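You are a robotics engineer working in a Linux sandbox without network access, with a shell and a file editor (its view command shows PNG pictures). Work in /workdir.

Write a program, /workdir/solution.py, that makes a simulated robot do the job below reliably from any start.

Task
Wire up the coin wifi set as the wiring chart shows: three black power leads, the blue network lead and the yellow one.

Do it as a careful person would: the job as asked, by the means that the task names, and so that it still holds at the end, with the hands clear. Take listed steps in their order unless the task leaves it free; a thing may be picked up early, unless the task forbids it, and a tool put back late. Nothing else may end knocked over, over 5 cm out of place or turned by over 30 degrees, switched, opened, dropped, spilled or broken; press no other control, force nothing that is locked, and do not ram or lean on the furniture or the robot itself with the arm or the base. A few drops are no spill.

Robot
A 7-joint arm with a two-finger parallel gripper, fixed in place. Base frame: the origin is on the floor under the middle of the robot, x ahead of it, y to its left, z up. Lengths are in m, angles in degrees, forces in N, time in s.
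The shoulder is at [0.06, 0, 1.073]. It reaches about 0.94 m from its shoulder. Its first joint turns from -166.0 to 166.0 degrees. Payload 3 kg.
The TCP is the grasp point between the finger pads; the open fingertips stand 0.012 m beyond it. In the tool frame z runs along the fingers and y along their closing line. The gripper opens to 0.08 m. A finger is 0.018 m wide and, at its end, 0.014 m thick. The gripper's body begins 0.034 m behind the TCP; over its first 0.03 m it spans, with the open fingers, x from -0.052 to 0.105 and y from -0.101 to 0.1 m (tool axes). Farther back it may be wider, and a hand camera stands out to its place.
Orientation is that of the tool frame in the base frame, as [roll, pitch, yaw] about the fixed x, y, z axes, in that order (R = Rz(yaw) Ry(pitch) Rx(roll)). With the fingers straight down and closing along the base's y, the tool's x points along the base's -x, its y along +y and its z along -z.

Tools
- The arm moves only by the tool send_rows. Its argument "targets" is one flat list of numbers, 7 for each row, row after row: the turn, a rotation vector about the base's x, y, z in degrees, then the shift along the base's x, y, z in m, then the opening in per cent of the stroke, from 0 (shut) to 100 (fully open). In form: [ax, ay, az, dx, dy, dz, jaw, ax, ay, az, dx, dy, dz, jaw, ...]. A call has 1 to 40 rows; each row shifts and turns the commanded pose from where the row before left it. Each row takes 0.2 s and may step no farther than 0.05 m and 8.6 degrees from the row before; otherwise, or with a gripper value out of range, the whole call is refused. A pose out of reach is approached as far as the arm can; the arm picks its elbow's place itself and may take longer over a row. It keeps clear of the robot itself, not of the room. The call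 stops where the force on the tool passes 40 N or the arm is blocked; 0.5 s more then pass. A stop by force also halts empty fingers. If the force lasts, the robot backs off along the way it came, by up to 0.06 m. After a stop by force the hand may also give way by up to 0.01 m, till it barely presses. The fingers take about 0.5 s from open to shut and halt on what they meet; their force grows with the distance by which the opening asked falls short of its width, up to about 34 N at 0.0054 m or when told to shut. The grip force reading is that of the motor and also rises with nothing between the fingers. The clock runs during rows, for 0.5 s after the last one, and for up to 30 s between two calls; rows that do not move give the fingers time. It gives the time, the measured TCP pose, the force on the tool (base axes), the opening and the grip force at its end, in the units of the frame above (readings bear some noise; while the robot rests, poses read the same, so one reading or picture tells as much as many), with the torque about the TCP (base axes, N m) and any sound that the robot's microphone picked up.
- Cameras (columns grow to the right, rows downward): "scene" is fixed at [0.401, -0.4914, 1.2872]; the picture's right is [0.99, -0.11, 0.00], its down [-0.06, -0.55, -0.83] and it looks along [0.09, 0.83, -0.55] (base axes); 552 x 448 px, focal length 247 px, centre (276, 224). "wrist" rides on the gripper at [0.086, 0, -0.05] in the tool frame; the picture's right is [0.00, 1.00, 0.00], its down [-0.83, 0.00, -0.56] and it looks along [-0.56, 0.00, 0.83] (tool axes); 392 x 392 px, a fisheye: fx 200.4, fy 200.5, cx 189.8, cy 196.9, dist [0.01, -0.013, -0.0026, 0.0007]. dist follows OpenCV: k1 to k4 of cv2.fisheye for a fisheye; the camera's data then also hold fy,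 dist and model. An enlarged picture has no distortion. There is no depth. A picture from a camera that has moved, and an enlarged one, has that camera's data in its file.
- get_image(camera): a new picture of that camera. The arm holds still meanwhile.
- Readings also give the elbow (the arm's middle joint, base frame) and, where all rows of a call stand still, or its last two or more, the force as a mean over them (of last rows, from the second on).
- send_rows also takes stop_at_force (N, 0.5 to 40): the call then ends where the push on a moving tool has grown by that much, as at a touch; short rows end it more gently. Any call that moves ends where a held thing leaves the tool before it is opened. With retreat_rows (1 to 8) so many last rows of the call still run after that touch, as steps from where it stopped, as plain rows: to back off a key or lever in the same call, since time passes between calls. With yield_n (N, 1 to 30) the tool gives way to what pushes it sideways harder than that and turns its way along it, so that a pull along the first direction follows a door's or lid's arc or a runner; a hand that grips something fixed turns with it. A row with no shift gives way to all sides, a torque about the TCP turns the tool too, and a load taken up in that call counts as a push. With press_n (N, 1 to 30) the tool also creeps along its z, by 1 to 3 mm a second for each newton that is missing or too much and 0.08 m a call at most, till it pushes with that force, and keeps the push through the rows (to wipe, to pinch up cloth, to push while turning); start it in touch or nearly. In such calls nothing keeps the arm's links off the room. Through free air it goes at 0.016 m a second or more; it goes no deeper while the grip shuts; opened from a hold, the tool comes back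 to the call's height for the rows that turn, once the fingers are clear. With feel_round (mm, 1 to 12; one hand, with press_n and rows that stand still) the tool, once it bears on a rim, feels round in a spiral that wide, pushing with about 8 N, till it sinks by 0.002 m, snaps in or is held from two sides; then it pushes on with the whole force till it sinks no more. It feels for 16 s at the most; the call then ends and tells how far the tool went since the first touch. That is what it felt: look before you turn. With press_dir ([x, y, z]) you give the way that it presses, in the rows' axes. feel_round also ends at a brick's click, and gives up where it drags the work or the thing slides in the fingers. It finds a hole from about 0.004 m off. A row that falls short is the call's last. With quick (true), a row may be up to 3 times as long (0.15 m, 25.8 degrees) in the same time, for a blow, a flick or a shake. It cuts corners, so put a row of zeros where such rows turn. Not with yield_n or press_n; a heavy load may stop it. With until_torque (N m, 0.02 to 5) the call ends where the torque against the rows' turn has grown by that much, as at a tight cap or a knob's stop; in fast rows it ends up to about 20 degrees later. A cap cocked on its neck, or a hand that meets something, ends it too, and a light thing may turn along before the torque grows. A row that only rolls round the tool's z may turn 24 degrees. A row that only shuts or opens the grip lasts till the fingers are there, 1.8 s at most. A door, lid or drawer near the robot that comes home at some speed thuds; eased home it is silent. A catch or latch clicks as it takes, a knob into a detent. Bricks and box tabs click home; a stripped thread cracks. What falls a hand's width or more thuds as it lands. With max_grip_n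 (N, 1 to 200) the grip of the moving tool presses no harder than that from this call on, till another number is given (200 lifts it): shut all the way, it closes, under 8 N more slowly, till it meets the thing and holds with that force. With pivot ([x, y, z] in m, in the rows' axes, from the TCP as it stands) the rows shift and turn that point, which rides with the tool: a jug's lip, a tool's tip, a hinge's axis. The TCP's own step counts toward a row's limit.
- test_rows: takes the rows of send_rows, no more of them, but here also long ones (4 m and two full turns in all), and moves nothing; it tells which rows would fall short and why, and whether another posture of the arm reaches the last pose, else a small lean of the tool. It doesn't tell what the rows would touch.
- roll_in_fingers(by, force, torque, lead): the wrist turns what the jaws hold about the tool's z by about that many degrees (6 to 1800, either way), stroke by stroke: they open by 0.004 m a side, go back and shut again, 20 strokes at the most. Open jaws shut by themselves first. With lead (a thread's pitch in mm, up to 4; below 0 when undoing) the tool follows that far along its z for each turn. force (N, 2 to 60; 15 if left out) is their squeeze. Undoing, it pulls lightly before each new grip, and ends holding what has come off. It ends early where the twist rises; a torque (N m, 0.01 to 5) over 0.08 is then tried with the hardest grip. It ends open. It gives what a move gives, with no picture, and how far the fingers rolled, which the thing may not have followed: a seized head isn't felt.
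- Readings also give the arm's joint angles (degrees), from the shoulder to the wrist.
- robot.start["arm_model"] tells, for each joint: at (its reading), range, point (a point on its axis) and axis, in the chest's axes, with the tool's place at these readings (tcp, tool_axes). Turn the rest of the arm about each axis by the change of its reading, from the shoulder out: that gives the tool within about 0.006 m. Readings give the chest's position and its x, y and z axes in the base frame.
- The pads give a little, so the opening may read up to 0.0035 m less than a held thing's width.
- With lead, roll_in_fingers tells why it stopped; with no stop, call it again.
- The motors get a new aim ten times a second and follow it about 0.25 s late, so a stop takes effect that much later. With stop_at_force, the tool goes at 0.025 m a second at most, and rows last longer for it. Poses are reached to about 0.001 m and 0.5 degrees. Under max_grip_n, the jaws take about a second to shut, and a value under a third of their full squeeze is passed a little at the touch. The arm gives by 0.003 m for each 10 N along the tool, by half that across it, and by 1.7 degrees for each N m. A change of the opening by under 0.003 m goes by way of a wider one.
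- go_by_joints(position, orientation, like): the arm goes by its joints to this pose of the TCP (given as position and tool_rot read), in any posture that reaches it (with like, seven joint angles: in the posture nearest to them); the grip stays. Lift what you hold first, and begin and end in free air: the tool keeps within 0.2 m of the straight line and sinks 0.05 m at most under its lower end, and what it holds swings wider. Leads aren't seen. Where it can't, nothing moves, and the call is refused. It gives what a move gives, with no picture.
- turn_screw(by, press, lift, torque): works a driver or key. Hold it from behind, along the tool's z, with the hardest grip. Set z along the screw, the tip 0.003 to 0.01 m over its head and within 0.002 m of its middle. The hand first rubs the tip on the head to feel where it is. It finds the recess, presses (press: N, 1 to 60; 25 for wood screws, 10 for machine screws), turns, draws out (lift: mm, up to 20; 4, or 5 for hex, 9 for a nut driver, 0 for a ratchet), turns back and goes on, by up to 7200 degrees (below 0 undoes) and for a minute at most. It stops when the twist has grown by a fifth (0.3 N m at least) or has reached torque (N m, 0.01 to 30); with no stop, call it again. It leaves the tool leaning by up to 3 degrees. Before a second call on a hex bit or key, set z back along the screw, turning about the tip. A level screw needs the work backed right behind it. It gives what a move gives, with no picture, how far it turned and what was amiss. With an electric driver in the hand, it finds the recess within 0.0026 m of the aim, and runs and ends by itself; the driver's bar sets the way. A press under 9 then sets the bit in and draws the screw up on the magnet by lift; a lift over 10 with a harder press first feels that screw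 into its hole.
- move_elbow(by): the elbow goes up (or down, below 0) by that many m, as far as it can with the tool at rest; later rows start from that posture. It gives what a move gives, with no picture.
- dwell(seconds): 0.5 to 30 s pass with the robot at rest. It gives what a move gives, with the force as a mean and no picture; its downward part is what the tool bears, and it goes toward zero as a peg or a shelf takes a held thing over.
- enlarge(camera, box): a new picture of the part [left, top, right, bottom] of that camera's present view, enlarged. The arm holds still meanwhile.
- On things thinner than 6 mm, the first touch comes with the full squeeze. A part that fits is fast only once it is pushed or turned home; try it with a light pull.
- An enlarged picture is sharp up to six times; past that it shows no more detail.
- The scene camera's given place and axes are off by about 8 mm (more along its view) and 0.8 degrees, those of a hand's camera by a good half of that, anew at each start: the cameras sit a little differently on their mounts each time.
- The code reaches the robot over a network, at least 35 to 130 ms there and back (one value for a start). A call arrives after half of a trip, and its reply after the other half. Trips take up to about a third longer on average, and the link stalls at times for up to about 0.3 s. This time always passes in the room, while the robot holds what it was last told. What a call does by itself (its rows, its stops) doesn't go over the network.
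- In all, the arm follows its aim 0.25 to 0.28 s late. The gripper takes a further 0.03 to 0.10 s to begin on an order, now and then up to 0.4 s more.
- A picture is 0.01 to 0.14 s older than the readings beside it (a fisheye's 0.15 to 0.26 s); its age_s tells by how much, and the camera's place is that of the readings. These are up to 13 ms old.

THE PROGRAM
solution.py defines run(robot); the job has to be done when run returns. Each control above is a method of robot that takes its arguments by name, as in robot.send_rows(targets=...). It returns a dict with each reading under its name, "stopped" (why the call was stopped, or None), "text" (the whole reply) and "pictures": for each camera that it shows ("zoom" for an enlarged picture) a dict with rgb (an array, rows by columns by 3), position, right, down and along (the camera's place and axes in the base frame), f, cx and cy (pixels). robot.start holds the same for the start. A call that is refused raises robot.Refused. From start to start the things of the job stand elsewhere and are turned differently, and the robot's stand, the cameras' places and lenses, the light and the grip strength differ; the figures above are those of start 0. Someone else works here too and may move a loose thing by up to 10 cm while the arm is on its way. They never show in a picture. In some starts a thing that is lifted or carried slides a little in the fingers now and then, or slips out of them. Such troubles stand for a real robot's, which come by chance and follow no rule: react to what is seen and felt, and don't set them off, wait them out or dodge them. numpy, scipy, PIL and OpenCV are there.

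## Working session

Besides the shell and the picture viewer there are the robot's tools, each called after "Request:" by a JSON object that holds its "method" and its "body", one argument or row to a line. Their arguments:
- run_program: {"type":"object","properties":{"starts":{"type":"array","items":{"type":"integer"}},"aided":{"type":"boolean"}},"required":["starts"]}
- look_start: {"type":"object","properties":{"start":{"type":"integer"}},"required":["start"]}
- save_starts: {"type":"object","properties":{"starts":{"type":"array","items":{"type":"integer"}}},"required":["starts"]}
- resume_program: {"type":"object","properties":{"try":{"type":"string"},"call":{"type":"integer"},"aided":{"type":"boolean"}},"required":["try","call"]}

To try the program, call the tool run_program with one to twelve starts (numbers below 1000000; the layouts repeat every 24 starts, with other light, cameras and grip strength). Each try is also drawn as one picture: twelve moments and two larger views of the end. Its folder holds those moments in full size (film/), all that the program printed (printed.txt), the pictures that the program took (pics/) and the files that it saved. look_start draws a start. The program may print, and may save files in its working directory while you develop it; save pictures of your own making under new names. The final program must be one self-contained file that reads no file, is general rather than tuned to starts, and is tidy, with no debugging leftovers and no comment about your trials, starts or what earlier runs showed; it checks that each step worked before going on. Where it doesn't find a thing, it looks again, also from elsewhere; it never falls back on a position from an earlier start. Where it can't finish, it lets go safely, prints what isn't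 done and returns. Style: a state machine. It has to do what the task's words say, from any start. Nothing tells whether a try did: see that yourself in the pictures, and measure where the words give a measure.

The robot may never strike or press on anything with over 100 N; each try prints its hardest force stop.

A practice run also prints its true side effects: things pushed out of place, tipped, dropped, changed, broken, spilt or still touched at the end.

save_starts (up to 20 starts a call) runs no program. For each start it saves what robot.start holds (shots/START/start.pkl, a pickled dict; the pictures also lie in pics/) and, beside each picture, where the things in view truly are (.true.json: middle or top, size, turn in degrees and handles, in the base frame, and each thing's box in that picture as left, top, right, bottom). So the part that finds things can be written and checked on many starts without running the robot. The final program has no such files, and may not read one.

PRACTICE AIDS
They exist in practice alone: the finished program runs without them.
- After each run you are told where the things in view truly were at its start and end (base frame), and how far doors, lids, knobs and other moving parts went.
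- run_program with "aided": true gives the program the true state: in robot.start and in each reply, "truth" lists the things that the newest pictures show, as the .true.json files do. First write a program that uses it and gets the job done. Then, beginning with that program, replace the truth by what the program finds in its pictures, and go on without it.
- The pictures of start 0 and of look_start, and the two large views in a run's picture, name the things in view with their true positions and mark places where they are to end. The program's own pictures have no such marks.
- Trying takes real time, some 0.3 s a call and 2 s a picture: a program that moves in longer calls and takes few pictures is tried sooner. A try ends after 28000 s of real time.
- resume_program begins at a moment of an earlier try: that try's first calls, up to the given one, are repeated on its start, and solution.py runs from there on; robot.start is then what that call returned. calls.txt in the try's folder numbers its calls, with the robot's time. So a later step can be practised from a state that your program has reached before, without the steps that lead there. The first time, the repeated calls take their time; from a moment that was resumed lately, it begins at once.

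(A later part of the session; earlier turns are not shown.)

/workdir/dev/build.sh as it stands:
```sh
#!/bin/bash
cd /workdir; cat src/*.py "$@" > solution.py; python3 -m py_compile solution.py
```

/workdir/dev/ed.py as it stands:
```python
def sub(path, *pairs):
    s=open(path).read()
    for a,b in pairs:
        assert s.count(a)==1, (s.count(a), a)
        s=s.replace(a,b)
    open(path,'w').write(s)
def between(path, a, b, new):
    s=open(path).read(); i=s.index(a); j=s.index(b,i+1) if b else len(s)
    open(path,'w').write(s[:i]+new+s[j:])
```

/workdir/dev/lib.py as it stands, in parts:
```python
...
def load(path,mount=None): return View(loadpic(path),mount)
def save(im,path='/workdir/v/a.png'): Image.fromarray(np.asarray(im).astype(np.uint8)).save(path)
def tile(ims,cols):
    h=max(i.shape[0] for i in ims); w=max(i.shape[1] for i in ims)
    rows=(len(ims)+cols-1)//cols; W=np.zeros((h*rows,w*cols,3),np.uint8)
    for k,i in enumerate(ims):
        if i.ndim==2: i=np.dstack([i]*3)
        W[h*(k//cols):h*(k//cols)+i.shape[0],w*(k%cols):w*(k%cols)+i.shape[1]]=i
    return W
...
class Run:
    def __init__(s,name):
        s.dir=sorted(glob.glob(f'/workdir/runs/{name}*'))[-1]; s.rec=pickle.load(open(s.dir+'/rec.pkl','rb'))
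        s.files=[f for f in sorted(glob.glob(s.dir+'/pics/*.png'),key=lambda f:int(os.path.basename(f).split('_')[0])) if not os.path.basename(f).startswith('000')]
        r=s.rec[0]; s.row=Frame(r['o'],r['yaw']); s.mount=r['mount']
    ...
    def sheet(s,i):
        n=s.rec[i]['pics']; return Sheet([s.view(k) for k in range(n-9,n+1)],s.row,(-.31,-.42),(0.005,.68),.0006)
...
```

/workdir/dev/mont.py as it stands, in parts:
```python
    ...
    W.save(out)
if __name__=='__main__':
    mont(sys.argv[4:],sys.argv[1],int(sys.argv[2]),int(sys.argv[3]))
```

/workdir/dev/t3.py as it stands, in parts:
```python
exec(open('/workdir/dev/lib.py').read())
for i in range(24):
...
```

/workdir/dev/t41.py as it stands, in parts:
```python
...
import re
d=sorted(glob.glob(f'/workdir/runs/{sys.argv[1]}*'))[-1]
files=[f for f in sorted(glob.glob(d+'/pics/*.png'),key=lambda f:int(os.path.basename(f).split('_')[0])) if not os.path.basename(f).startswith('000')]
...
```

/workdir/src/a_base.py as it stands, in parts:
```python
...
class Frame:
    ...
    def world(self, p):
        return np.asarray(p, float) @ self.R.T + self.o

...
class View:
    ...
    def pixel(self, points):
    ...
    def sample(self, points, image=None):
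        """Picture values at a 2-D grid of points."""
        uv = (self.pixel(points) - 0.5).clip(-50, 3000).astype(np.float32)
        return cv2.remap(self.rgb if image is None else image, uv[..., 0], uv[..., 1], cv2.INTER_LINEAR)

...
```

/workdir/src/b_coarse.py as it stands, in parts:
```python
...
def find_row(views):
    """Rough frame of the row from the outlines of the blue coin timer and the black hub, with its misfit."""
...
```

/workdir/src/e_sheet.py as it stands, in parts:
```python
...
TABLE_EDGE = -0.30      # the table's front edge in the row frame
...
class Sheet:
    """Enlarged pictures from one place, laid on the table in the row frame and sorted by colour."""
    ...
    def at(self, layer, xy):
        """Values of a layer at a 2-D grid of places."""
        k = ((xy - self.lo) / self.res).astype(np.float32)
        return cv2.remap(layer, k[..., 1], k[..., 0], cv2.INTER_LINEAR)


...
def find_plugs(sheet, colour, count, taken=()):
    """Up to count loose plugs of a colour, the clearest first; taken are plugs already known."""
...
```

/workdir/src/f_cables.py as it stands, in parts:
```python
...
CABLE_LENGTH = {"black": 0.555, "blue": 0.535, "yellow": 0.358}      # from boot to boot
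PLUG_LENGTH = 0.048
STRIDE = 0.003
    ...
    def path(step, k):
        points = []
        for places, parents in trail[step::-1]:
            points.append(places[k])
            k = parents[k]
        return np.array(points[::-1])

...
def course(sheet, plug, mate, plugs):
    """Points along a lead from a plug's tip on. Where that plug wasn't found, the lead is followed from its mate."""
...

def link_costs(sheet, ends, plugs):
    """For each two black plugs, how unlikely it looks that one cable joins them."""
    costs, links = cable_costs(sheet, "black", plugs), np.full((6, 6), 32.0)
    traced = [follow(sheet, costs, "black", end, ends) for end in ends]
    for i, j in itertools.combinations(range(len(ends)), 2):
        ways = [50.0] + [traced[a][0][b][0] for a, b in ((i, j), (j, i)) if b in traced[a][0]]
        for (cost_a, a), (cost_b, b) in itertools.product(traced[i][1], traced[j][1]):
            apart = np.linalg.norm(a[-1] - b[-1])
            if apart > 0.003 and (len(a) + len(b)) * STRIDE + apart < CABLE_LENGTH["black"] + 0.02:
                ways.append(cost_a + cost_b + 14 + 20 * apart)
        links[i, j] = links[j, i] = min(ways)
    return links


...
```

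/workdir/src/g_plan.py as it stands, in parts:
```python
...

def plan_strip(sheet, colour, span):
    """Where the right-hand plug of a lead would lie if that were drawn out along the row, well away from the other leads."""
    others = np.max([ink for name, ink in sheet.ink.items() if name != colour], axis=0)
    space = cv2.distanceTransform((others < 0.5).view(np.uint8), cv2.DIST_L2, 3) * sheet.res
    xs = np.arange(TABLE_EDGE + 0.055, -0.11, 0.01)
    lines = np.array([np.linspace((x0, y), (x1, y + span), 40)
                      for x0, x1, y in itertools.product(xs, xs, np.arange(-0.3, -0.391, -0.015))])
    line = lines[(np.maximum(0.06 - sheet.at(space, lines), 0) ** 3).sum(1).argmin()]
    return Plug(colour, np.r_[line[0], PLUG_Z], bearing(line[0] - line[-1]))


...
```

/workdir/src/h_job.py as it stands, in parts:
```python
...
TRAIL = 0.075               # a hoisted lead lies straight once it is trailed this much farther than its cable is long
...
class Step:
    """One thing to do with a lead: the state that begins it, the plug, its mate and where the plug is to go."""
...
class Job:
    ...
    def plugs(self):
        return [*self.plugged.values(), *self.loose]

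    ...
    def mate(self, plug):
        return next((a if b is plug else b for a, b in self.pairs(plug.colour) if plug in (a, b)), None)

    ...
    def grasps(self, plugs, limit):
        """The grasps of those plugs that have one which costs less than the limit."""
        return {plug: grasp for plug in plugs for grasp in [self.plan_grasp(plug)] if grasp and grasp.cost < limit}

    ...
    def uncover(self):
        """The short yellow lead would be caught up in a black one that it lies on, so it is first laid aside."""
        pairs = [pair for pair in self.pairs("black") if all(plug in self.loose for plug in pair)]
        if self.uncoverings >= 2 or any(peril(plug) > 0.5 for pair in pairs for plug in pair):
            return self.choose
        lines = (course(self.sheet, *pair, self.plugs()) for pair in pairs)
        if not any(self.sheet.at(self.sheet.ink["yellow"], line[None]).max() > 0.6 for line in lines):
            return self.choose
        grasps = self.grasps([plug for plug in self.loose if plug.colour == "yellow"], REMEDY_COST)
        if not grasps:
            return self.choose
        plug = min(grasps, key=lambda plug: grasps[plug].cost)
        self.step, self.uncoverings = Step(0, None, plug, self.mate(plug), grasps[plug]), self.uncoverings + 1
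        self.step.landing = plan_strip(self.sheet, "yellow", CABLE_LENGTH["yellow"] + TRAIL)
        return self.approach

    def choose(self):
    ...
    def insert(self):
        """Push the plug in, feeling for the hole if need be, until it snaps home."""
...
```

View /workdir/runs/050_start2003/film.png

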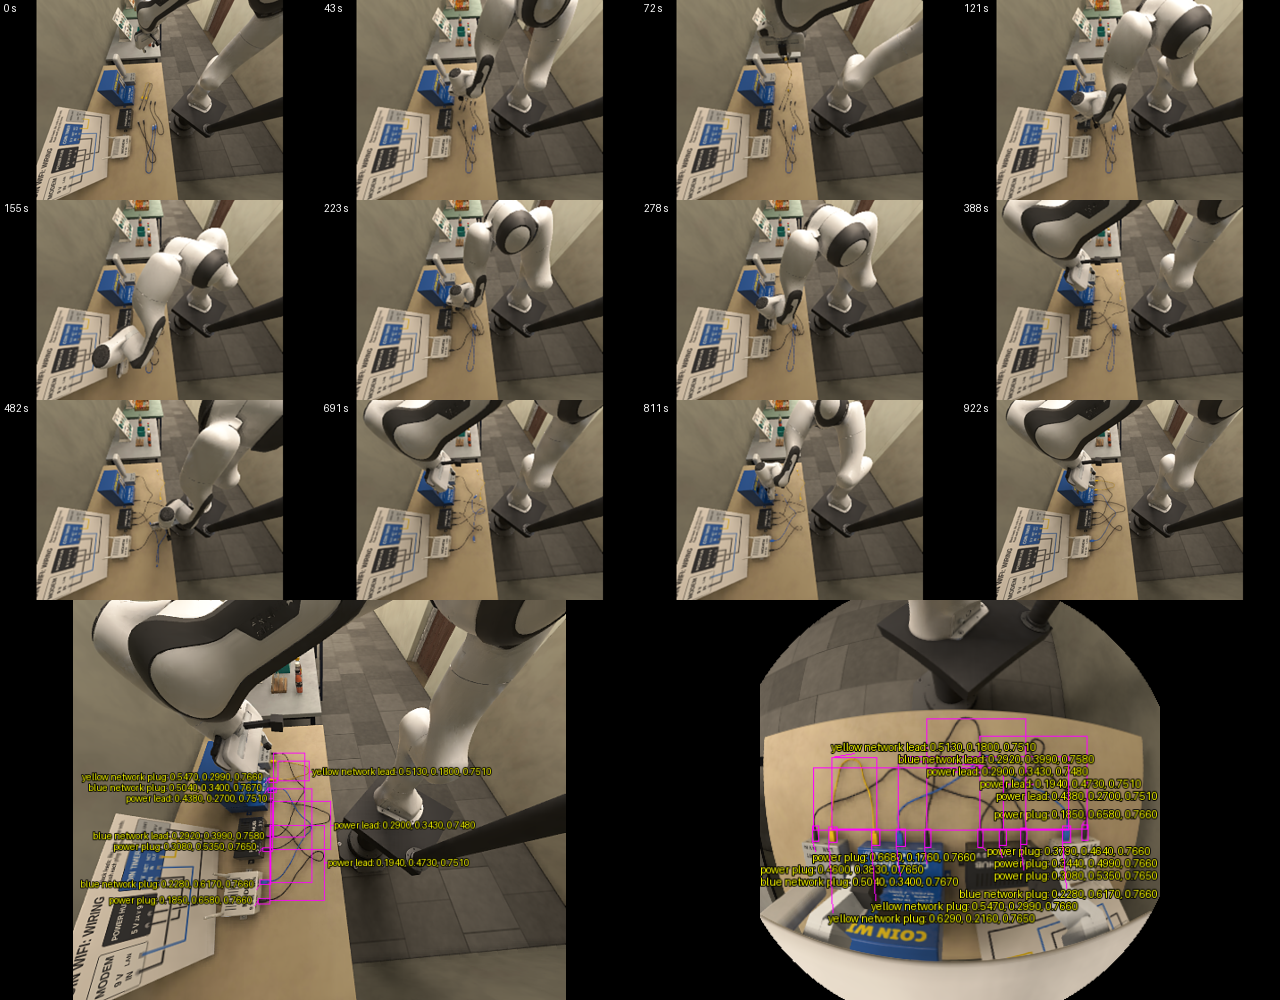

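```bash
cd /workdir; awk '{ $1="";$2="";$3=""; print }' runs/050_start2003/calls.txt | sort | uniq -c; ls runs/050_start2003/pics | tail -26 | tr '\n' ' '; cat > dev/t91.py <<'E'
exec(open('/workdir/dev/lib.py').read())
# unaided runs: mosaic of the last scan, with the row found from that scan's wide picture
def files(d): return [f for f in sorted(glob.glob(d+'/pics/*.png'),key=lambda f:int(os.path.basename(f).split('_')[0])) if not os.path.basename(f).startswith('000')]
def photo(F,row,res):
    V=[load(f) for f in F]
    y,x=np.meshgrid(.56-np.arange(int(.90/res))*res,.03-np.arange(round(.35/res))*res)
    G=row.world(np.stack([x,y,0*x+.002],-1)); best=np.full(x.shape,-1e9); im=np.zeros(x.shape+(3,),np.uint8)
    for v in V:
        uv=v.pixel(G); d=np.minimum(uv.min(-1),(392-uv).min(-1)); k=d>best; best[k]=d[k]; im[k]=v.sample(G)[k]
    return im
if __name__=='__main__':
    ims=[]
    for d in sorted(glob.glob(f'/workdir/runs/{sys.argv[1]}*')):
        F=files(d); row,_=find_row([load(F[-11])])
        im=photo(F[-10:],row,.0014); cv2.putText(im,d[-4:],(5,240),0,.6,(255,0,0),2); ims.append(im)
    save(tile(ims,3))
E
python3 dev/t91.py 050
```

```text
     47    dwell
    206    enlarge
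     42    get_image
      6    go_by_joints
    381    send_rows
      2    test_rows
698_wrist.json 698_wrist.png 699_zoom.json 699_zoom.png 725_wrist.json 725_wrist.png 726_zoom.json 726_zoom.png 727_zoom.json 727_zoom.png 728_zoom.json 728_zoom.png 729_zoom.json 729_zoom.png 730_zoom.json 730_zoom.png 731_zoom.json 731_zoom.png 732_zoom.json 732_zoom.png 733_zoom.json 733_zoom.png 734_zoom.json 734_zoom.png 735_zoom.json 735_zoom.png 
```

View /workdir/v/a.png

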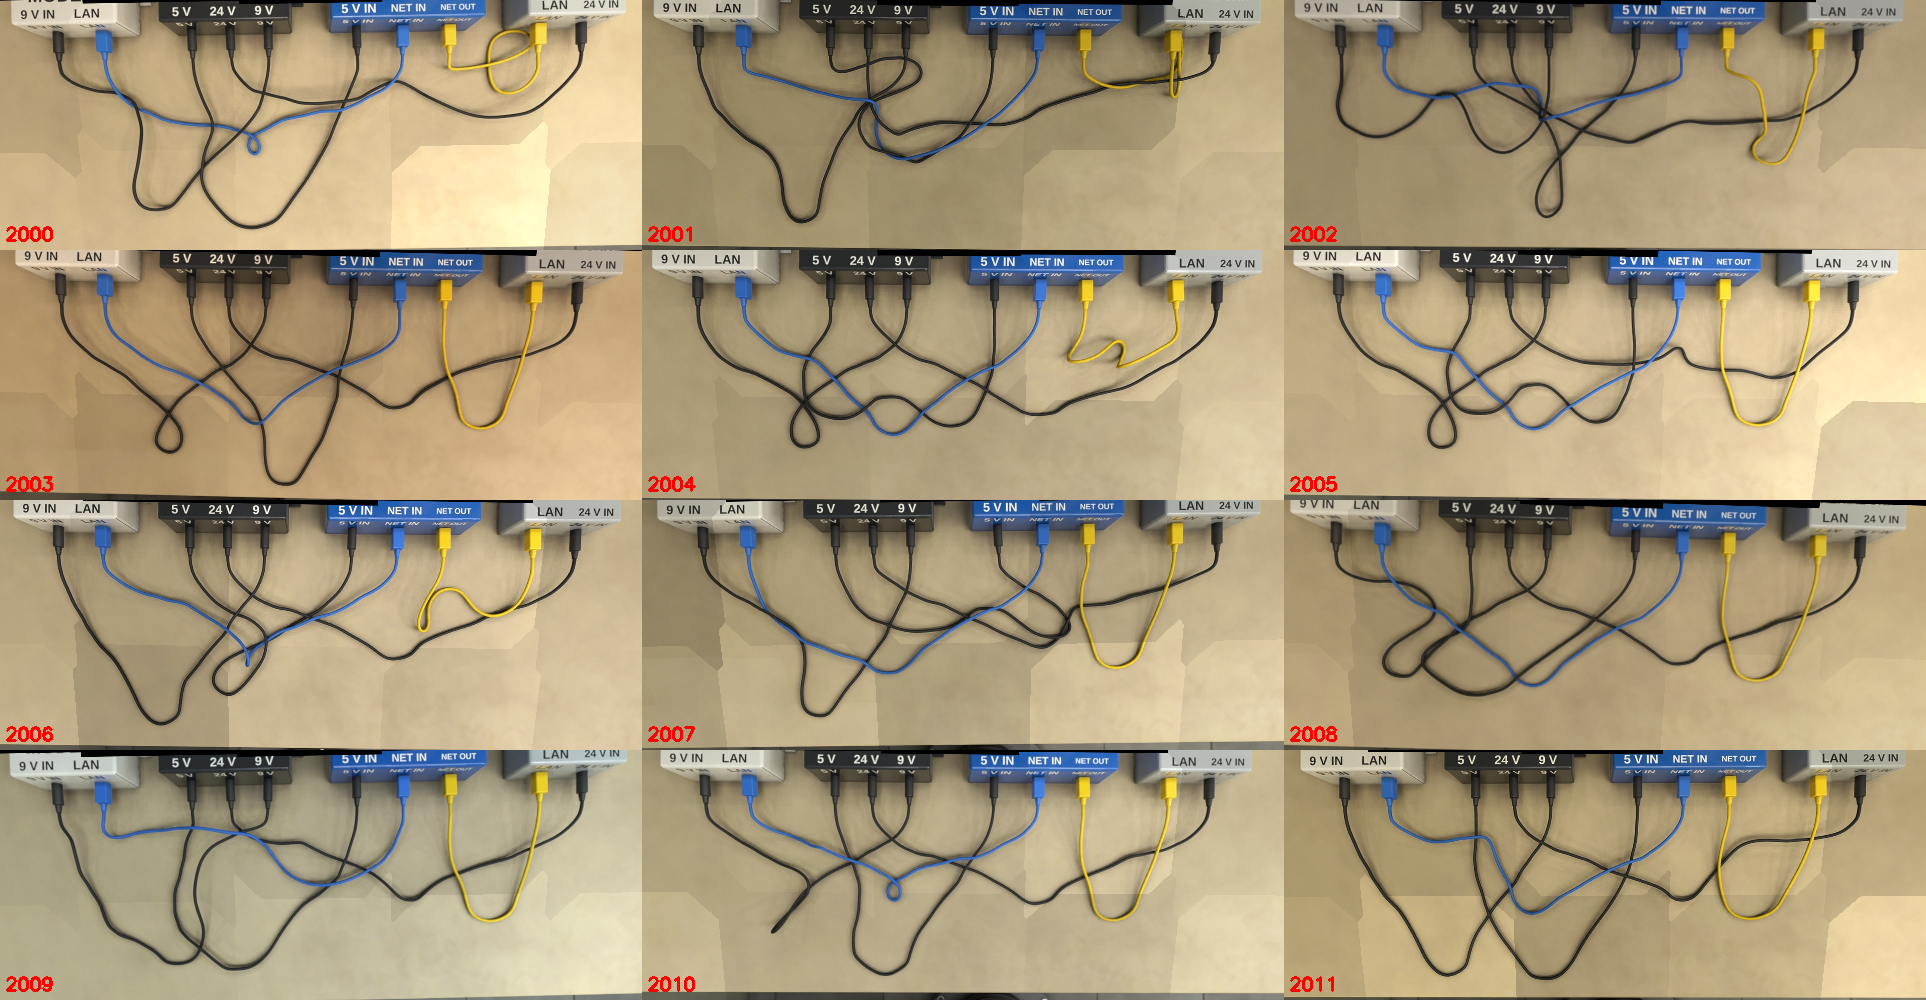

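```bash
cd /workdir; grep -H "hoist > lay_aside" runs/048_*/log.txt | sed 's/runs.048_//; s/.log.txt//' | cut -c1-110; cat > dev/t92.py <<'E'
src=open('/workdir/dev/t91.py').read().split("if __name__")[0]; exec(src)
def scans(F):
    return [i for i in range(len(F)-10) if 'wrist' in F[i] and all('zoom' in f for f in F[i+1:i+11])]
ims=[]
for n,k in (('050_start2002',1),('050_start2003',0),('050_start2009',0)):
    F=files('/workdir/runs/'+n); S=scans(F); row,_=find_row([load(F[S[0]])]); i=S[k]
    sh=Sheet([load(f) for f in F[i+1:i+11]],row,(-.31,-.42),(0.005,.68),.0006)
    P={c:find_plugs(sh,c,m) for c,m in dict(black=6,blue=2,yellow=2).items()}; A=sum(P.values(),[])
    line=course(sh,*P['yellow'],A); b=sh.at(sh.ink['black'],line[None])[0]
    print(n,len(line),[(j,round(float(v),2)) for j,v in enumerate(b) if v>.3])
    for j in (k,k+1,k+2): ims.append(photo(F[S[j]+1:S[j]+11],row,.0008)[:,470:])
save(tile(ims,3))
E
python3 dev/t92.py
```

```text
start106:111 153s/193 hoist > lay_aside landing yel(-245,-390,-90|0.00)
start107:66 100s/129 hoist > lay_aside landing yel(-245,-390,-90|0.00)
start113:95 126s/160 hoist > lay_aside landing yel(-245,-390,-90|0.00)
start131:65 90s/118 hoist > lay_aside landing yel(-245,-390,-90|0.00)
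start144:103 140s/163 hoist > lay_aside landing yel(-245,-390,-90|0.00)
start161:70 103s/140 hoist > lay_aside landing yel(-245,-390,-90|0.00)
start168:108 142s/169 hoist > lay_aside landing yel(-245,-390,-90|0.00)
start178:111 150s/200 hoist > lay_aside landing yel(-245,-390,-90|0.00)
start185:71 104s/133 hoist > lay_aside landing yel(-245,-390,-90|0.00)
start202:110 148s/192 hoist > lay_aside landing yel(-245,-390,-90|0.00)
start226:115 153s/194 hoist > lay_aside landing yel(-245,-390,-90|0.00)
start96:106 147s/164 hoist > lay_aside landing yel(-245,-390,-90|0.00)
050_start2002 138 [(0, 0.52), (1, 0.52), (2, 0.54), (63, 0.39), (64, 0.52), (92, 0.49), (93, 0.32)]
050_start2003 139 []
050_start2009 138 [(0, 0.57), (1, 0.64), (54, 0.59), (55, 0.4)]
```

View /workdir/v/a.png

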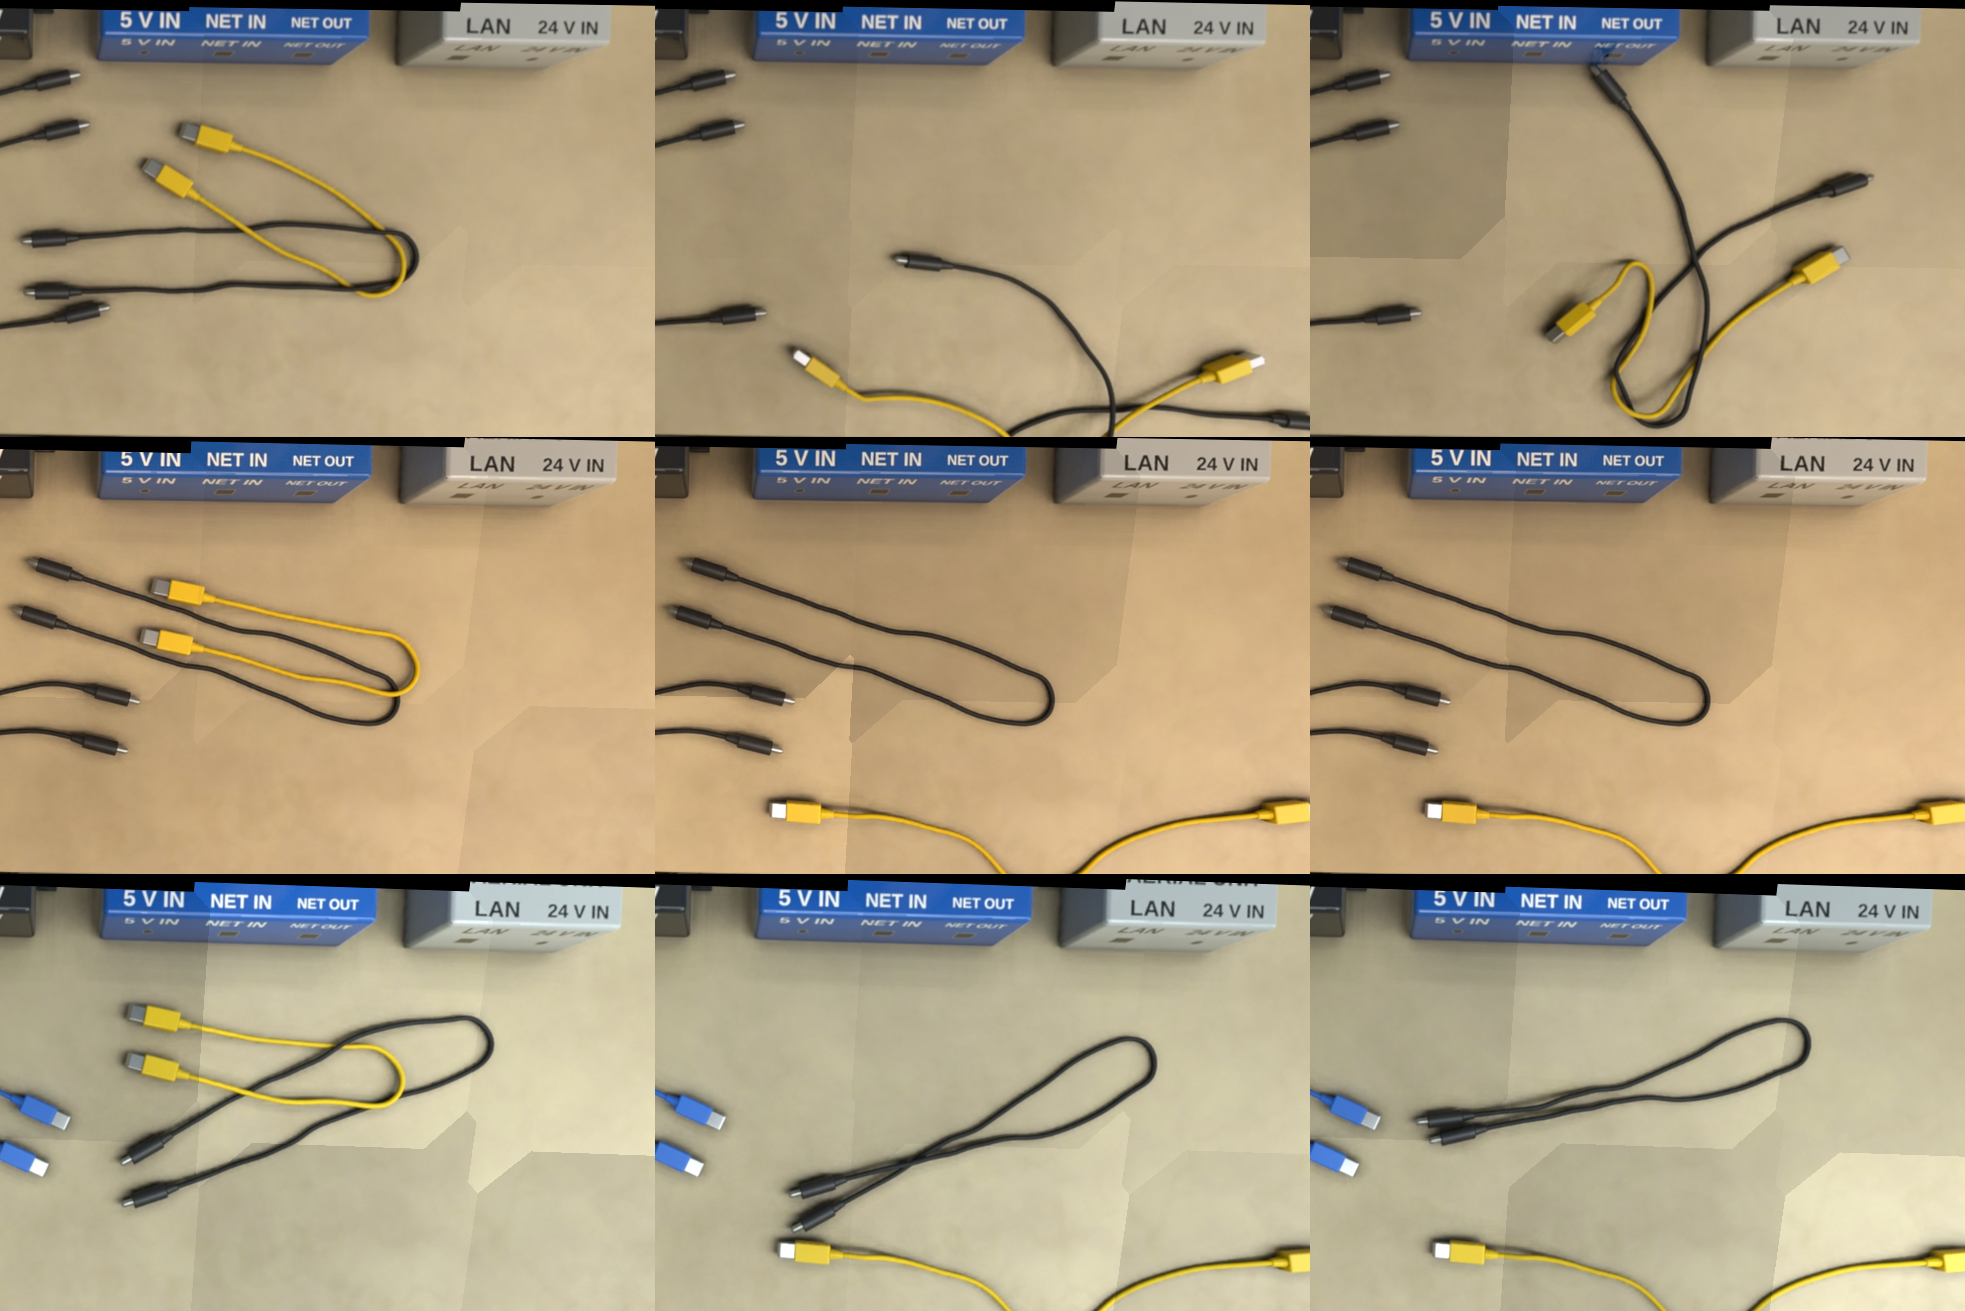

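```bash
cd /workdir; python3 - <<'E'
import sys; sys.path.insert(0,'dev')
from ed import sub
sub('src/f_cables.py',
('''def link_costs(''','''def underpasses(sheet, plug, mate, plugs):
    """How often a lead passes under others."""
    ink = sheet.at(sheet.ink[plug.colour], course(sheet, plug, mate, plugs)[None])[0]
    return ndimage.label(ink[int(PLUG_LENGTH / STRIDE):] < 0.5)[1]


def link_costs('''))
sub('src/g_plan.py',
('''def plan_strip(sheet, colour, span):
    """Where the right-hand plug of a lead would lie if that were drawn out along the row, well away from the other leads."""
''','''def plan_strip(sheet, colour, span, hooked):
    """Where the right-hand plug of a lead would lie if that were drawn out along the row, well away from the other leads.

    A lead that is hooked into another brings that along, so it keeps to the middle of the table.
    """
'''),
('''    xs = np.arange(TABLE_EDGE + 0.055, -0.11, 0.01)
''','''    xs = [TABLE_EDGE + 0.14] if hooked else np.arange(TABLE_EDGE + 0.055, -0.11, 0.01)
'''))
sub('src/h_job.py',
('''        self.step, self.uncoverings = Step(0, None, plug, self.mate(plug), grasps[plug]), self.uncoverings + 1
        self.step.landing = plan_strip(self.sheet, "yellow", CABLE_LENGTH["yellow"] + TRAIL)
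        return self.approach
''','''        step = self.step = Step(0, None, plug, self.mate(plug), grasps[plug])
        hooked = self.uncoverings or underpasses(self.sheet, plug, step.mate, self.plugs()) > 1
        step.landing = plan_strip(self.sheet, "yellow", CABLE_LENGTH["yellow"] + TRAIL, hooked)
        self.uncoverings += 1
        return self.approach
'''))
E
cat > dev/t93.py <<'E'
src=open('/workdir/dev/t91.py').read().split("if __name__")[0]; exec(src)
def scans(F):
    return [i for i in range(len(F)-10) if 'wrist' in F[i] and all('zoom' in f for f in F[i+1:i+11])]
for n,k in (('050_start2002',0),('050_start2002',1),('050_start2003',0),('050_start2009',0)):
    F=files('/workdir/runs/'+n); S=scans(F); row,_=find_row([load(F[S[0]])]); i=S[k]
    sh=Sheet([load(f) for f in F[i+1:i+11]],row,(-.31,-.42),(0.005,.68),.0006)
    P={c:find_plugs(sh,c,m) for c,m in dict(black=6,blue=2,yellow=2).items()}; A=sum(P.values(),[])
    for Y in (P['yellow'],P['yellow'][::-1]):
        line=course(sh,*Y,A); b=sh.at(sh.ink['yellow'],line[None])[0]
        print(n,underpasses(sh,*Y,A),[(j,round(float(v),2)) for j,v in enumerate(b) if v<.9 and j>15])
E
python3 dev/t93.py
```

```text
050_start2002 2 [(53, 0.86), (54, 0.85), (62, 0.63), (63, 0.0), (64, 0.0), (65, 0.72), (91, 0.86), (92, 0.0), (93, 0.01), (94, 0.7)]
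050_start2002 2 [(58, 0.84), (59, 0.01), (60, 0.0), (87, 0.78), (88, 0.0), (89, 0.0), (90, 0.41)]
050_start2002 2 [(62, 0.47), (63, 0.0), (64, 0.0), (65, 0.78), (91, 0.86), (92, 0.0), (93, 0.02), (94, 0.84)]
050_start2002 2 [(59, 0.62), (60, 0.0), (61, 0.29), (87, 0.76), (88, 0.0), (89, 0.0), (90, 0.32)]
050_start2003 0 [(52, 0.83), (53, 0.73), (54, 0.82), (81, 0.87), (82, 0.83), (83, 0.89)]
050_start2003 0 [(61, 0.88), (98, 0.82), (99, 0.86)]
050_start2009 1 [(52, 0.86), (53, 0.29), (54, 0.0), (55, 0.0), (62, 0.83), (63, 0.83), (85, 0.88)]
050_start2009 1 [(97, 0.7), (98, 0.0), (99, 0.0), (100, 0.38)]
```

```bash
cd /workdir; dev/build.sh dev/p_run.py; cp -r src old/src_n
```

```text
(no output)
```

Request:
{"method": "run_program", "body": {
  "starts": [274,298,106,226,322,346,370,394,2003,192],
  "aided": true
}}

```text
start 274: the program ran to its end; ended at 1639 s after 1420 calls; force stops 0; side effects: none; picture: runs/051_start274/film.png
truly, at the start (base frame, m): power lead middle [0.261, 0.566, 0.743]; power plug middle [0.388, 0.467, 0.746], turned -121.0 degrees; power plug middle [0.41, 0.5, 0.746], turned -121.0 degrees; power lead middle [0.426, 0.288, 0.744]; power plug middle [0.293, 0.38, 0.746], turned 47.0 degrees; power plug middle [0.321, 0.412, 0.746], turned 50.0 degrees; power lead middle [0.114, 0.374, 0.697]; power plug middle [0.243, 0.301, 0.746], turned 69.0 degrees; power plug middle [0.247, 0.34, 0.746], turned 75.0 degrees; blue network lead middle [0.136, 0.614, 0.743]; blue network plug middle [0.219, 0.477, 0.746], turned -142.0 degrees; blue network plug middle [0.246, 0.503, 0.746], turned -137.0 degrees; yellow network lead middle [0.479, 0.273, 0.744]; yellow network plug middle [0.422, 0.378, 0.746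], turned 13.0 degrees; yellow network plug middle [0.468, 0.38, 0.746], turned 29.0 degrees
truly, at the end (base frame, m): power lead middle [0.184, 0.527, 0.752]; power plug middle [0.185, 0.727, 0.766], turned -41.0 degrees; power plug middle [0.379, 0.535, 0.766], turned 135.0 degrees; power lead middle [0.481, 0.346, 0.759]; power plug middle [0.668, 0.246, 0.766], turned -46.0 degrees; power plug middle [0.344, 0.57, 0.766], turned 137.0 degrees; power lead middle [0.288, 0.43, 0.75]; power plug middle [0.309, 0.605, 0.766], turned 135.0 degrees; power plug middle [0.46, 0.454, 0.766], turned -45.0 degrees; blue network lead middle [0.299, 0.46, 0.755]; blue network plug middle [0.228, 0.688, 0.766], turned -45.0 degrees; blue network plug middle [0.503, 0.412, 0.766], turned 133.0 degrees; yellow network lead middle [0.547, 0.289, 0.758]; yellow network plug middle [0.629, 0.287, 0.766], turned -45.0 degrees; yellow network plug middle [0.547, 0.37, 0.765], turned -45.0 degrees
plugged 10 tries [15, 2, 2, 2, 6]

start 298: the program ran to its end; ended at 1756 s after 1230 calls; force stops 0; side effects: none; picture: runs/051_start298/film.png
truly, at the start (base frame, m): power lead middle [0.261, 0.566, 0.743]; power plug middle [0.387, 0.467, 0.746], turned -121.0 degrees; power plug middle [0.41, 0.5, 0.746], turned -121.0 degrees; power lead middle [0.426, 0.289, 0.744]; power plug middle [0.293, 0.38, 0.746], turned 47.0 degrees; power plug middle [0.32, 0.412, 0.746], turned 50.0 degrees; power lead middle [0.113, 0.374, 0.697]; power plug middle [0.243, 0.301, 0.746], turned 69.0 degrees; power plug middle [0.247, 0.34, 0.746], turned 75.0 degrees; blue network lead middle [0.135, 0.614, 0.743]; blue network plug middle [0.219, 0.477,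 0.746], turned -142.0 degrees; blue network plug middle [0.245, 0.503, 0.746], turned -137.0 degrees; yellow network lead middle [0.478, 0.273, 0.744]; yellow network plug middle [0.422, 0.378, 0.746], turned 13.0 degrees; yellow network plug middle [0.467, 0.38, 0.746], turned 29.0 degrees
truly, at the end (base frame, m): power lead middle [0.19, 0.53, 0.76]; power plug middle [0.184, 0.729, 0.766], turned -45.0 degrees; power plug middle [0.379, 0.534, 0.765], turned -43.0 degrees; power lead middle [0.469, 0.359, 0.761]; power plug middle [0.667, 0.246, 0.766], turned 133.0 degrees; power plug middle [0.344, 0.57, 0.766], turned 136.0 degrees; power lead middle [0.285, 0.432, 0.749]; power plug middle [0.308, 0.605, 0.765], turned 133.0 degrees; power plug middle [0.46, 0.454, 0.766], turned -45.0 degrees; blue network lead middle [0.305, 0.48, 0.769]; blue network plug middle [0.228, 0.688, 0.766], turned -45.0 degrees; blue network plug middle [0.504, 0.412, 0.766], turned 135.0 degrees; yellow network lead middle [0.516, 0.259, 0.761]; yellow network plug middle [0.546, 0.369, 0.765], turned -44.0 degrees; yellow network plug middle [0.629, 0.287, 0.766], turned 134.0 degrees
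plugged 10 tries [2, 2, 2, 3, 18]

start 106: the program ran to its end; ended at 2808 s after 1935 calls; force stops 0; side effects: none; picture: runs/051_start106/film.png
truly, at the start (base frame, m): power lead middle [0.261, 0.566, 0.743]; power plug middle [0.388, 0.467, 0.746], turned -121.0 degrees; power plug middle [0.41, 0.5, 0.746], turned -121.0 degrees; power lead middle [0.426, 0.288, 0.744]; power plug middle [0.293, 0.38, 0.746], turned 47.0 degrees; power plug middle [0.321, 0.412, 0.746], turned 50.0 degrees; power lead middle [0.114, 0.374, 0.697]; power plug middle [0.243, 0.301, 0.746], turned 69.0 degrees; power plug middle [0.247, 0.34, 0.746], turned 75.0 degrees; blue network lead middle [0.136, 0.614, 0.743]; blue network plug middle [0.219, 0.477, 0.746], turned -142.0 degrees; blue network plug middle [0.246, 0.503, 0.746], turned -137.0 degrees; yellow network lead middle [0.479, 0.273, 0.744]; yellow network plug middle [0.422, 0.378, 0.746], turned 13.0 degrees; yellow network plug middle [0.468, 0.38, 0.746], turned 29.0 degrees
truly, at the end (base frame, m): power lead middle [0.193, 0.53, 0.76]; power plug middle [0.185, 0.729, 0.766], turned -45.0 degrees; power plug middle [0.379, 0.535, 0.766], turned 135.0 degrees; power lead middle [0.475, 0.363, 0.763]; power plug middle [0.667, 0.246, 0.766], turned 133.0 degrees; power plug middle [0.344, 0.569, 0.766], turned 137.0 degrees; power lead middle [0.287, 0.431, 0.751]; power plug middle [0.309, 0.605, 0.766], turned 135.0 degrees; power plug middle [0.46, 0.453, 0.766], turned -45.0 degrees; blue network lead middle [0.281, 0.475, 0.756]; blue network plug middle [0.228, 0.688, 0.766], turned -45.0 degrees; blue network plug middle [0.504, 0.412, 0.766], turned 134.0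 degrees; yellow network lead middle [0.52, 0.214, 0.757]; yellow network plug middle [0.455, 0.302, 0.747], turned -37.0 degrees; yellow network plug middle [0.629, 0.287, 0.766], turned 135.0 degrees
Not done: the yellow lead from timer NET OUT to aerial LAN.
plugged 9 tries [2, 3, 2, 2, 36]

start 226: the program ran to its end; ended at 1242 s after 975 calls; force stops 1, the hardest at 40 N; side effects: none; picture: runs/051_start226/film.png
truly, at the start (base frame, m): power lead middle [0.261, 0.566, 0.743]; power lead middle [0.426, 0.288, 0.744]; power plug middle [0.293, 0.38, 0.746], turned 47.0 degrees; power plug middle [0.321, 0.412, 0.746], turned 50.0 degrees; power lead middle [0.114, 0.374, 0.697]; power plug middle [0.243, 0.301, 0.746], turned 69.0 degrees; power plug middle [0.247, 0.34, 0.746], turned 75.0 degrees; blue network lead middle [0.136, 0.614, 0.743]; blue network plug middle [0.219, 0.477, 0.746], turned -142.0 degrees; blue network plug middle [0.246, 0.503, 0.746], turned -137.0 degrees; yellow network lead middle [0.479, 0.273, 0.744]; yellow network plug middle [0.422, 0.378, 0.746], turned 13.0 degrees; yellow network plug middle [0.468, 0.38, 0.746], turned 29.0 degrees
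truly, at the end (base frame, m): power lead middle [0.245, 0.539, 0.754]; power plug middle [0.185, 0.729, 0.766], turned -45.0 degrees; power plug middle [0.379, 0.534, 0.766], turned -43.0 degrees; power lead middle [0.442, 0.36, 0.754]; power plug middle [0.667, 0.246, 0.766], turned 134.0 degrees; power plug middle [0.344, 0.57, 0.766], turned -45.0 degrees; power lead middle [0.289, 0.43, 0.751]; power plug middle [0.309, 0.605, 0.766], turned 134.0 degrees; power plug middle [0.46, 0.453, 0.765], turned -44.0 degrees; blue network lead middle [0.309, 0.501, 0.767]; blue network plug middle [0.504, 0.412, 0.766], turned -45.0 degrees; blue network plug middle [0.228, 0.688, 0.766], turned 135.0 degrees; yellow network lead middle [0.512, 0.257, 0.764]; yellow network plug middle [0.629, 0.287, 0.766], turned 135.0 degrees; yellow network plug middle [0.546, 0.37, 0.766], turned 135.0 degrees
plugged 10 tries [5, 2, 2, 5, 7]

start 322: the program ran to its end; ended at 807 s after 654 calls; force stops 0; side effects: none; picture: runs/051_start322/film.png
truly, at the start (base frame, m): power lead middle [0.261, 0.566, 0.743]; power plug middle [0.387, 0.467, 0.746], turned -121.0 degrees; power plug middle [0.41, 0.5, 0.746], turned -121.0 degrees; power lead middle [0.426, 0.289, 0.744]; power plug middle [0.293, 0.38, 0.746], turned 47.0 degrees; power plug middle [0.32, 0.412, 0.746], turned 50.0 degrees; power lead middle [0.113, 0.374, 0.697]; power plug middle [0.243, 0.301, 0.746], turned 69.0 degrees; power plug middle [0.247, 0.34, 0.746], turned 75.0 degrees; blue network lead middle [0.135, 0.614, 0.743]; blue network plug middle [0.219, 0.477, 0.746], turned -142.0 degrees; blue network plug middle [0.245, 0.503, 0.746], turned -137.0 degrees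; yellow network lead middle [0.478, 0.273, 0.744]; yellow network plug middle [0.422, 0.378, 0.746], turned 13.0 degrees; yellow network plug middle [0.467, 0.38, 0.746], turned 29.0 degrees
truly, at the end (base frame, m): power lead middle [0.175, 0.564, 0.756]; power plug middle [0.184, 0.729, 0.766], turned -46.0 degrees; power plug middle [0.379, 0.535, 0.766], turned 134.0 degrees; power lead middle [0.45, 0.361, 0.758]; power plug middle [0.667, 0.246, 0.766], turned -42.0 degrees; power plug middle [0.344, 0.57, 0.767], turned -47.0 degrees; power lead middle [0.297, 0.436, 0.751]; power plug middle [0.308, 0.605, 0.765], turned 133.0 degrees; power plug middle [0.46, 0.454, 0.766], turned -45.0 degrees; blue network lead middle [0.298, 0.499, 0.757]; blue network plug middle [0.504, 0.413, 0.766], turned -45.0 degrees; blue network plug middle [0.228, 0.688, 0.766], turned -45.0 degrees; yellow network lead middle [0.52, 0.254, 0.755]; yellow network plug middle [0.546, 0.37, 0.765], turned 135.0 degrees; yellow network plug middle [0.629, 0.287, 0.766], turned 135.0 degrees
plugged 10 tries [4, 2, 2, 2, 2]

start 346: the program ran to its end; ended at 803 s after 623 calls; force stops 0; side effects: none; picture: runs/051_start346/film.png
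truly, at the start (base frame, m): power lead middle [0.261, 0.566, 0.743]; power plug middle [0.388, 0.467, 0.746], turned -121.0 degrees; power plug middle [0.41, 0.5, 0.746], turned -121.0 degrees; power lead middle [0.426, 0.288, 0.744]; power plug middle [0.293, 0.38, 0.746], turned 47.0 degrees; power plug middle [0.321, 0.412, 0.746], turned 50.0 degrees; power lead middle [0.114, 0.374, 0.697]; power plug middle [0.243, 0.301, 0.746], turned 69.0 degrees; power plug middle [0.247, 0.34, 0.746], turned 75.0 degrees; blue network lead middle [0.136, 0.614, 0.743]; blue network plug middle [0.219, 0.477, 0.746], turned -142.0 degrees; blue network plug middle [0.246, 0.503, 0.746], turned -137.0 degrees; yellow network lead middle [0.479, 0.273, 0.744]; yellow network plug middle [0.422, 0.378, 0.746], turned 13.0 degrees; yellow network plug middle [0.468, 0.38, 0.746], turned 29.0 degrees
truly, at the end (base frame, m): power lead middle [0.19, 0.549, 0.757]; power plug middle [0.185, 0.729, 0.766], turned -45.0 degrees; power plug middle [0.379, 0.535, 0.766], turned 135.0 degrees; power lead middle [0.435, 0.35, 0.76]; power plug middle [0.344, 0.57, 0.766], turned -51.0 degrees; power plug middle [0.668, 0.246, 0.766], turned 134.0 degrees; power lead middle [0.286, 0.432, 0.75]; power plug middle [0.309, 0.605, 0.766], turned 134.0 degrees; power plug middle [0.46, 0.453, 0.766], turned -45.0 degrees; blue network lead middle [0.28, 0.503, 0.758]; blue network plug middle [0.228, 0.688, 0.766], turned -45.0 degrees; blue network plug middle [0.504, 0.412, 0.766], turned -45.0 degrees; yellow network lead middle [0.516, 0.246, 0.758]; yellow network plug middle [0.547, 0.37, 0.766], turned -45.0 degrees; yellow network plug middle [0.629, 0.287, 0.766], turned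 -45.0 degrees
plugged 10 tries [2, 2, 2, 3, 2]

start 370: the program ran to its end; ended at 1415 s after 1053 calls; force stops 0; side effects: none; picture: runs/051_start370/film.png
truly, at the start (base frame, m): power lead middle [0.261, 0.566, 0.743]; power plug middle [0.387, 0.467, 0.746], turned -121.0 degrees; power plug middle [0.41, 0.5, 0.746], turned -121.0 degrees; power lead middle [0.426, 0.289, 0.744]; power plug middle [0.293, 0.38, 0.746], turned 47.0 degrees; power plug middle [0.32, 0.412, 0.746], turned 50.0 degrees; power lead middle [0.113, 0.374, 0.697]; power plug middle [0.243, 0.301, 0.746], turned 69.0 degrees; power plug middle [0.247, 0.34, 0.746], turned 75.0 degrees; blue network lead middle [0.135, 0.614, 0.743]; blue network plug middle [0.219, 0.477, 0.746], turned -142.0 degrees; blue network plug middle [0.245, 0.503, 0.746], turned -137.0 degrees; yellow network lead middle [0.478, 0.273, 0.744]; yellow network plug middle [0.422, 0.378, 0.746], turned 13.0 degrees; yellow network plug middle [0.467, 0.38, 0.746], turned 29.0 degrees
truly, at the end (base frame, m): power lead middle [0.186, 0.531, 0.76]; power plug middle [0.184, 0.729, 0.765], turned -46.0 degrees; power plug middle [0.379, 0.535, 0.766], turned -44.0 degrees; power lead middle [0.468, 0.37, 0.758]; power plug middle [0.667, 0.247, 0.766], turned 133.0 degrees; power plug middle [0.343, 0.569, 0.766], turned 136.0 degrees; power lead middle [0.285, 0.432, 0.749]; power plug middle [0.308, 0.605, 0.766], turned 133.0 degrees; power plug middle [0.46, 0.454, 0.765], turned -45.0 degrees; blue network lead middle [0.307, 0.5, 0.757]; blue network plug middle [0.228, 0.688, 0.766], turned -45.0 degrees; blue network plug middle [0.504, 0.412, 0.766], turned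 -45.0 degrees; yellow network lead middle [0.517, 0.263, 0.762]; yellow network plug middle [0.546, 0.37, 0.765], turned -45.0 degrees; yellow network plug middle [0.629, 0.287, 0.766], turned -45.0 degrees
plugged 10 tries [2, 4, 2, 2, 14]

start 394: the program ran to its end; ended at 1297 s after 971 calls; force stops 0; side effects: none; picture: runs/051_start394/film.png
truly, at the start (base frame, m): power lead middle [0.261, 0.566, 0.743]; power plug middle [0.388, 0.467, 0.746], turned -121.0 degrees; power plug middle [0.41, 0.5, 0.746], turned -121.0 degrees; power lead middle [0.426, 0.288, 0.744]; power plug middle [0.293, 0.38, 0.746], turned 47.0 degrees; power plug middle [0.321, 0.412, 0.746], turned 50.0 degrees; power lead middle [0.114, 0.374, 0.697]; power plug middle [0.243, 0.301, 0.746], turned 69.0 degrees; power plug middle [0.247, 0.34, 0.746], turned 75.0 degrees; blue network lead middle [0.136, 0.614, 0.743]; blue network plug middle [0.219, 0.477, 0.746], turned -142.0 degrees; blue network plug middle [0.246, 0.503, 0.746], turned -137.0 degrees; yellow network lead middle [0.479, 0.273, 0.744]; yellow network plug middle [0.422, 0.378, 0.746], turned 13.0 degrees; yellow network plug middle [0.468, 0.38, 0.746], turned 29.0 degrees
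truly, at the end (base frame, m): power lead middle [0.195, 0.527, 0.755]; power plug middle [0.185, 0.729, 0.766], turned -44.0 degrees; power plug middle [0.379, 0.535, 0.766], turned 135.0 degrees; power lead middle [0.431, 0.341, 0.756]; power plug middle [0.344, 0.57, 0.766], turned -45.0 degrees; power plug middle [0.666, 0.246, 0.766], turned -48.0 degrees; power lead middle [0.285, 0.433, 0.75]; power plug middle [0.309, 0.605, 0.766], turned 134.0 degrees; power plug middle [0.46, 0.453, 0.766], turned -45.0 degrees; blue network lead middle [0.303, 0.47, 0.755]; blue network plug middle [0.228, 0.688, 0.766], turned -45.0 degrees; blue network plug middle [0.504, 0.412, 0.766], turned -45.0 degrees; yellow network lead middle [0.542, 0.246, 0.766]; yellow network plug middle [0.547, 0.37, 0.766], turned 135.0 degrees; yellow network plug middle [0.629, 0.287, 0.766], turned -45.0 degrees
plugged 10 tries [3, 4, 2, 3, 11]

start 2003: the program ran to its end; ended at 697 s after 582 calls; force stops 0; side effects: none; picture: runs/051_start2003/film.png
truly, at the start (base frame, m): power lead middle [0.137, 0.555, 0.746]; power plug middle [0.267, 0.464, 0.746], turned 52.0 degrees; power plug middle [0.288, 0.5, 0.746], turned 68.0 degrees; power lead middle [0.442, 0.249, 0.742]; power plug middle [0.348, 0.381, 0.746], turned 29.0 degrees; power plug middle [0.383, 0.4, 0.746], turned 29.0 degrees; power lead middle [0.204, 0.378, 0.742]; power plug middle [0.312, 0.276, 0.746], turned -148.0 degrees; power plug middle [0.346, 0.297, 0.746], turned -148.0 degrees; blue network lead middle [0.081, 0.568, 0.743]; blue network plug middle [0.166, 0.43, 0.746], turned -141.0 degrees; blue network plug middle [0.176, 0.45, 0.746], turned -141.0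 degrees; yellow network lead middle [0.488, 0.212, 0.744]; yellow network plug middle [0.409, 0.294, 0.746], turned 34.0 degrees; yellow network plug middle [0.443, 0.316, 0.746], turned 34.0 degrees
truly, at the end (base frame, m): power lead middle [0.236, 0.467, 0.753]; power plug middle [0.379, 0.464, 0.766], turned 135.0 degrees; power plug middle [0.185, 0.658, 0.766], turned 136.0 degrees; power lead middle [0.438, 0.27, 0.751]; power plug middle [0.344, 0.499, 0.766], turned -44.0 degrees; power plug middle [0.668, 0.176, 0.766], turned -45.0 degrees; power lead middle [0.29, 0.344, 0.748]; power plug middle [0.46, 0.383, 0.766], turned -45.0 degrees; power plug middle [0.308, 0.535, 0.766], turned -45.0 degrees; blue network lead middle [0.273, 0.418, 0.753]; blue network plug middle [0.228, 0.617, 0.766], turned 135.0 degrees; blue network plug middle [0.504, 0.341, 0.765], turned 135.0 degrees; yellow network lead middle [0.513, 0.18, 0.752]; yellow network plug middle [0.547, 0.299, 0.767], turned -45.0 degrees; yellow network plug middle [0.629, 0.216, 0.766], turned -45.0 degrees
plugged 10 tries [2, 2, 2, 6, 2]

start 192: the program ran to its end; ended at 760 s after 616 calls; force stops 0; side effects: none; picture: runs/051_start192/film.png
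truly, at the start (base frame, m): power lead middle [0.35, 0.571, 0.742]; power plug middle [0.443, 0.447, 0.746], turned -149.0 degrees; power plug middle [0.477, 0.467, 0.746], turned -149.0 degrees; power lead middle [0.535, 0.286, 0.744]; power plug middle [0.385, 0.346, 0.746], turned 63.0 degrees; power plug middle [0.406, 0.381, 0.746], turned 58.0 degrees; power lead middle [0.151, 0.391, 0.68]; power plug middle [0.28, 0.343, 0.746], turned 73.0 degrees; power plug middle [0.273, 0.386, 0.746], turned 86.0 degrees; blue network lead middle [0.248, 0.556, 0.742]; blue network plug middle [0.343, 0.429, 0.746], turned -136.0 degrees; blue network plug middle [0.372, 0.457, 0.746], turned -136.0 degrees; yellow network lead middle [0.555, 0.287, 0.744]; yellow network plug middle [0.481, 0.381, 0.746], turned 29.0 degrees; yellow network plug middle [0.534, 0.394, 0.746], turned 28.0 degrees
truly, at the end (base frame, m): power lead middle [0.35, 0.488, 0.763]; power plug middle [0.379, 0.606, 0.766], turned -45.0 degrees; power plug middle [0.531, 0.454, 0.766], turned 134.0 degrees; power lead middle [0.548, 0.364, 0.759]; power plug middle [0.415, 0.57, 0.766], turned 137.0 degrees; power plug middle [0.737, 0.247, 0.766], turned -47.0 degrees; power lead middle [0.268, 0.547, 0.752]; power plug middle [0.255, 0.729, 0.766], turned 135.0 degrees; power plug middle [0.449, 0.535, 0.766], turned -46.0 degrees; blue network lead middle [0.367, 0.478, 0.762]; blue network plug middle [0.575, 0.413, 0.766], turned -45.0 degrees; blue network plug middle [0.299, 0.688, 0.766], turned -45.0 degrees; yellow network lead middle [0.58, 0.318, 0.762]; yellow network plug middle [0.7, 0.288, 0.766], turned 135.0 degrees; yellow network plug middle [0.617, 0.37, 0.766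], turned -45.0 degrees
plugged 10 tries [2, 3, 2, 2, 3]
```

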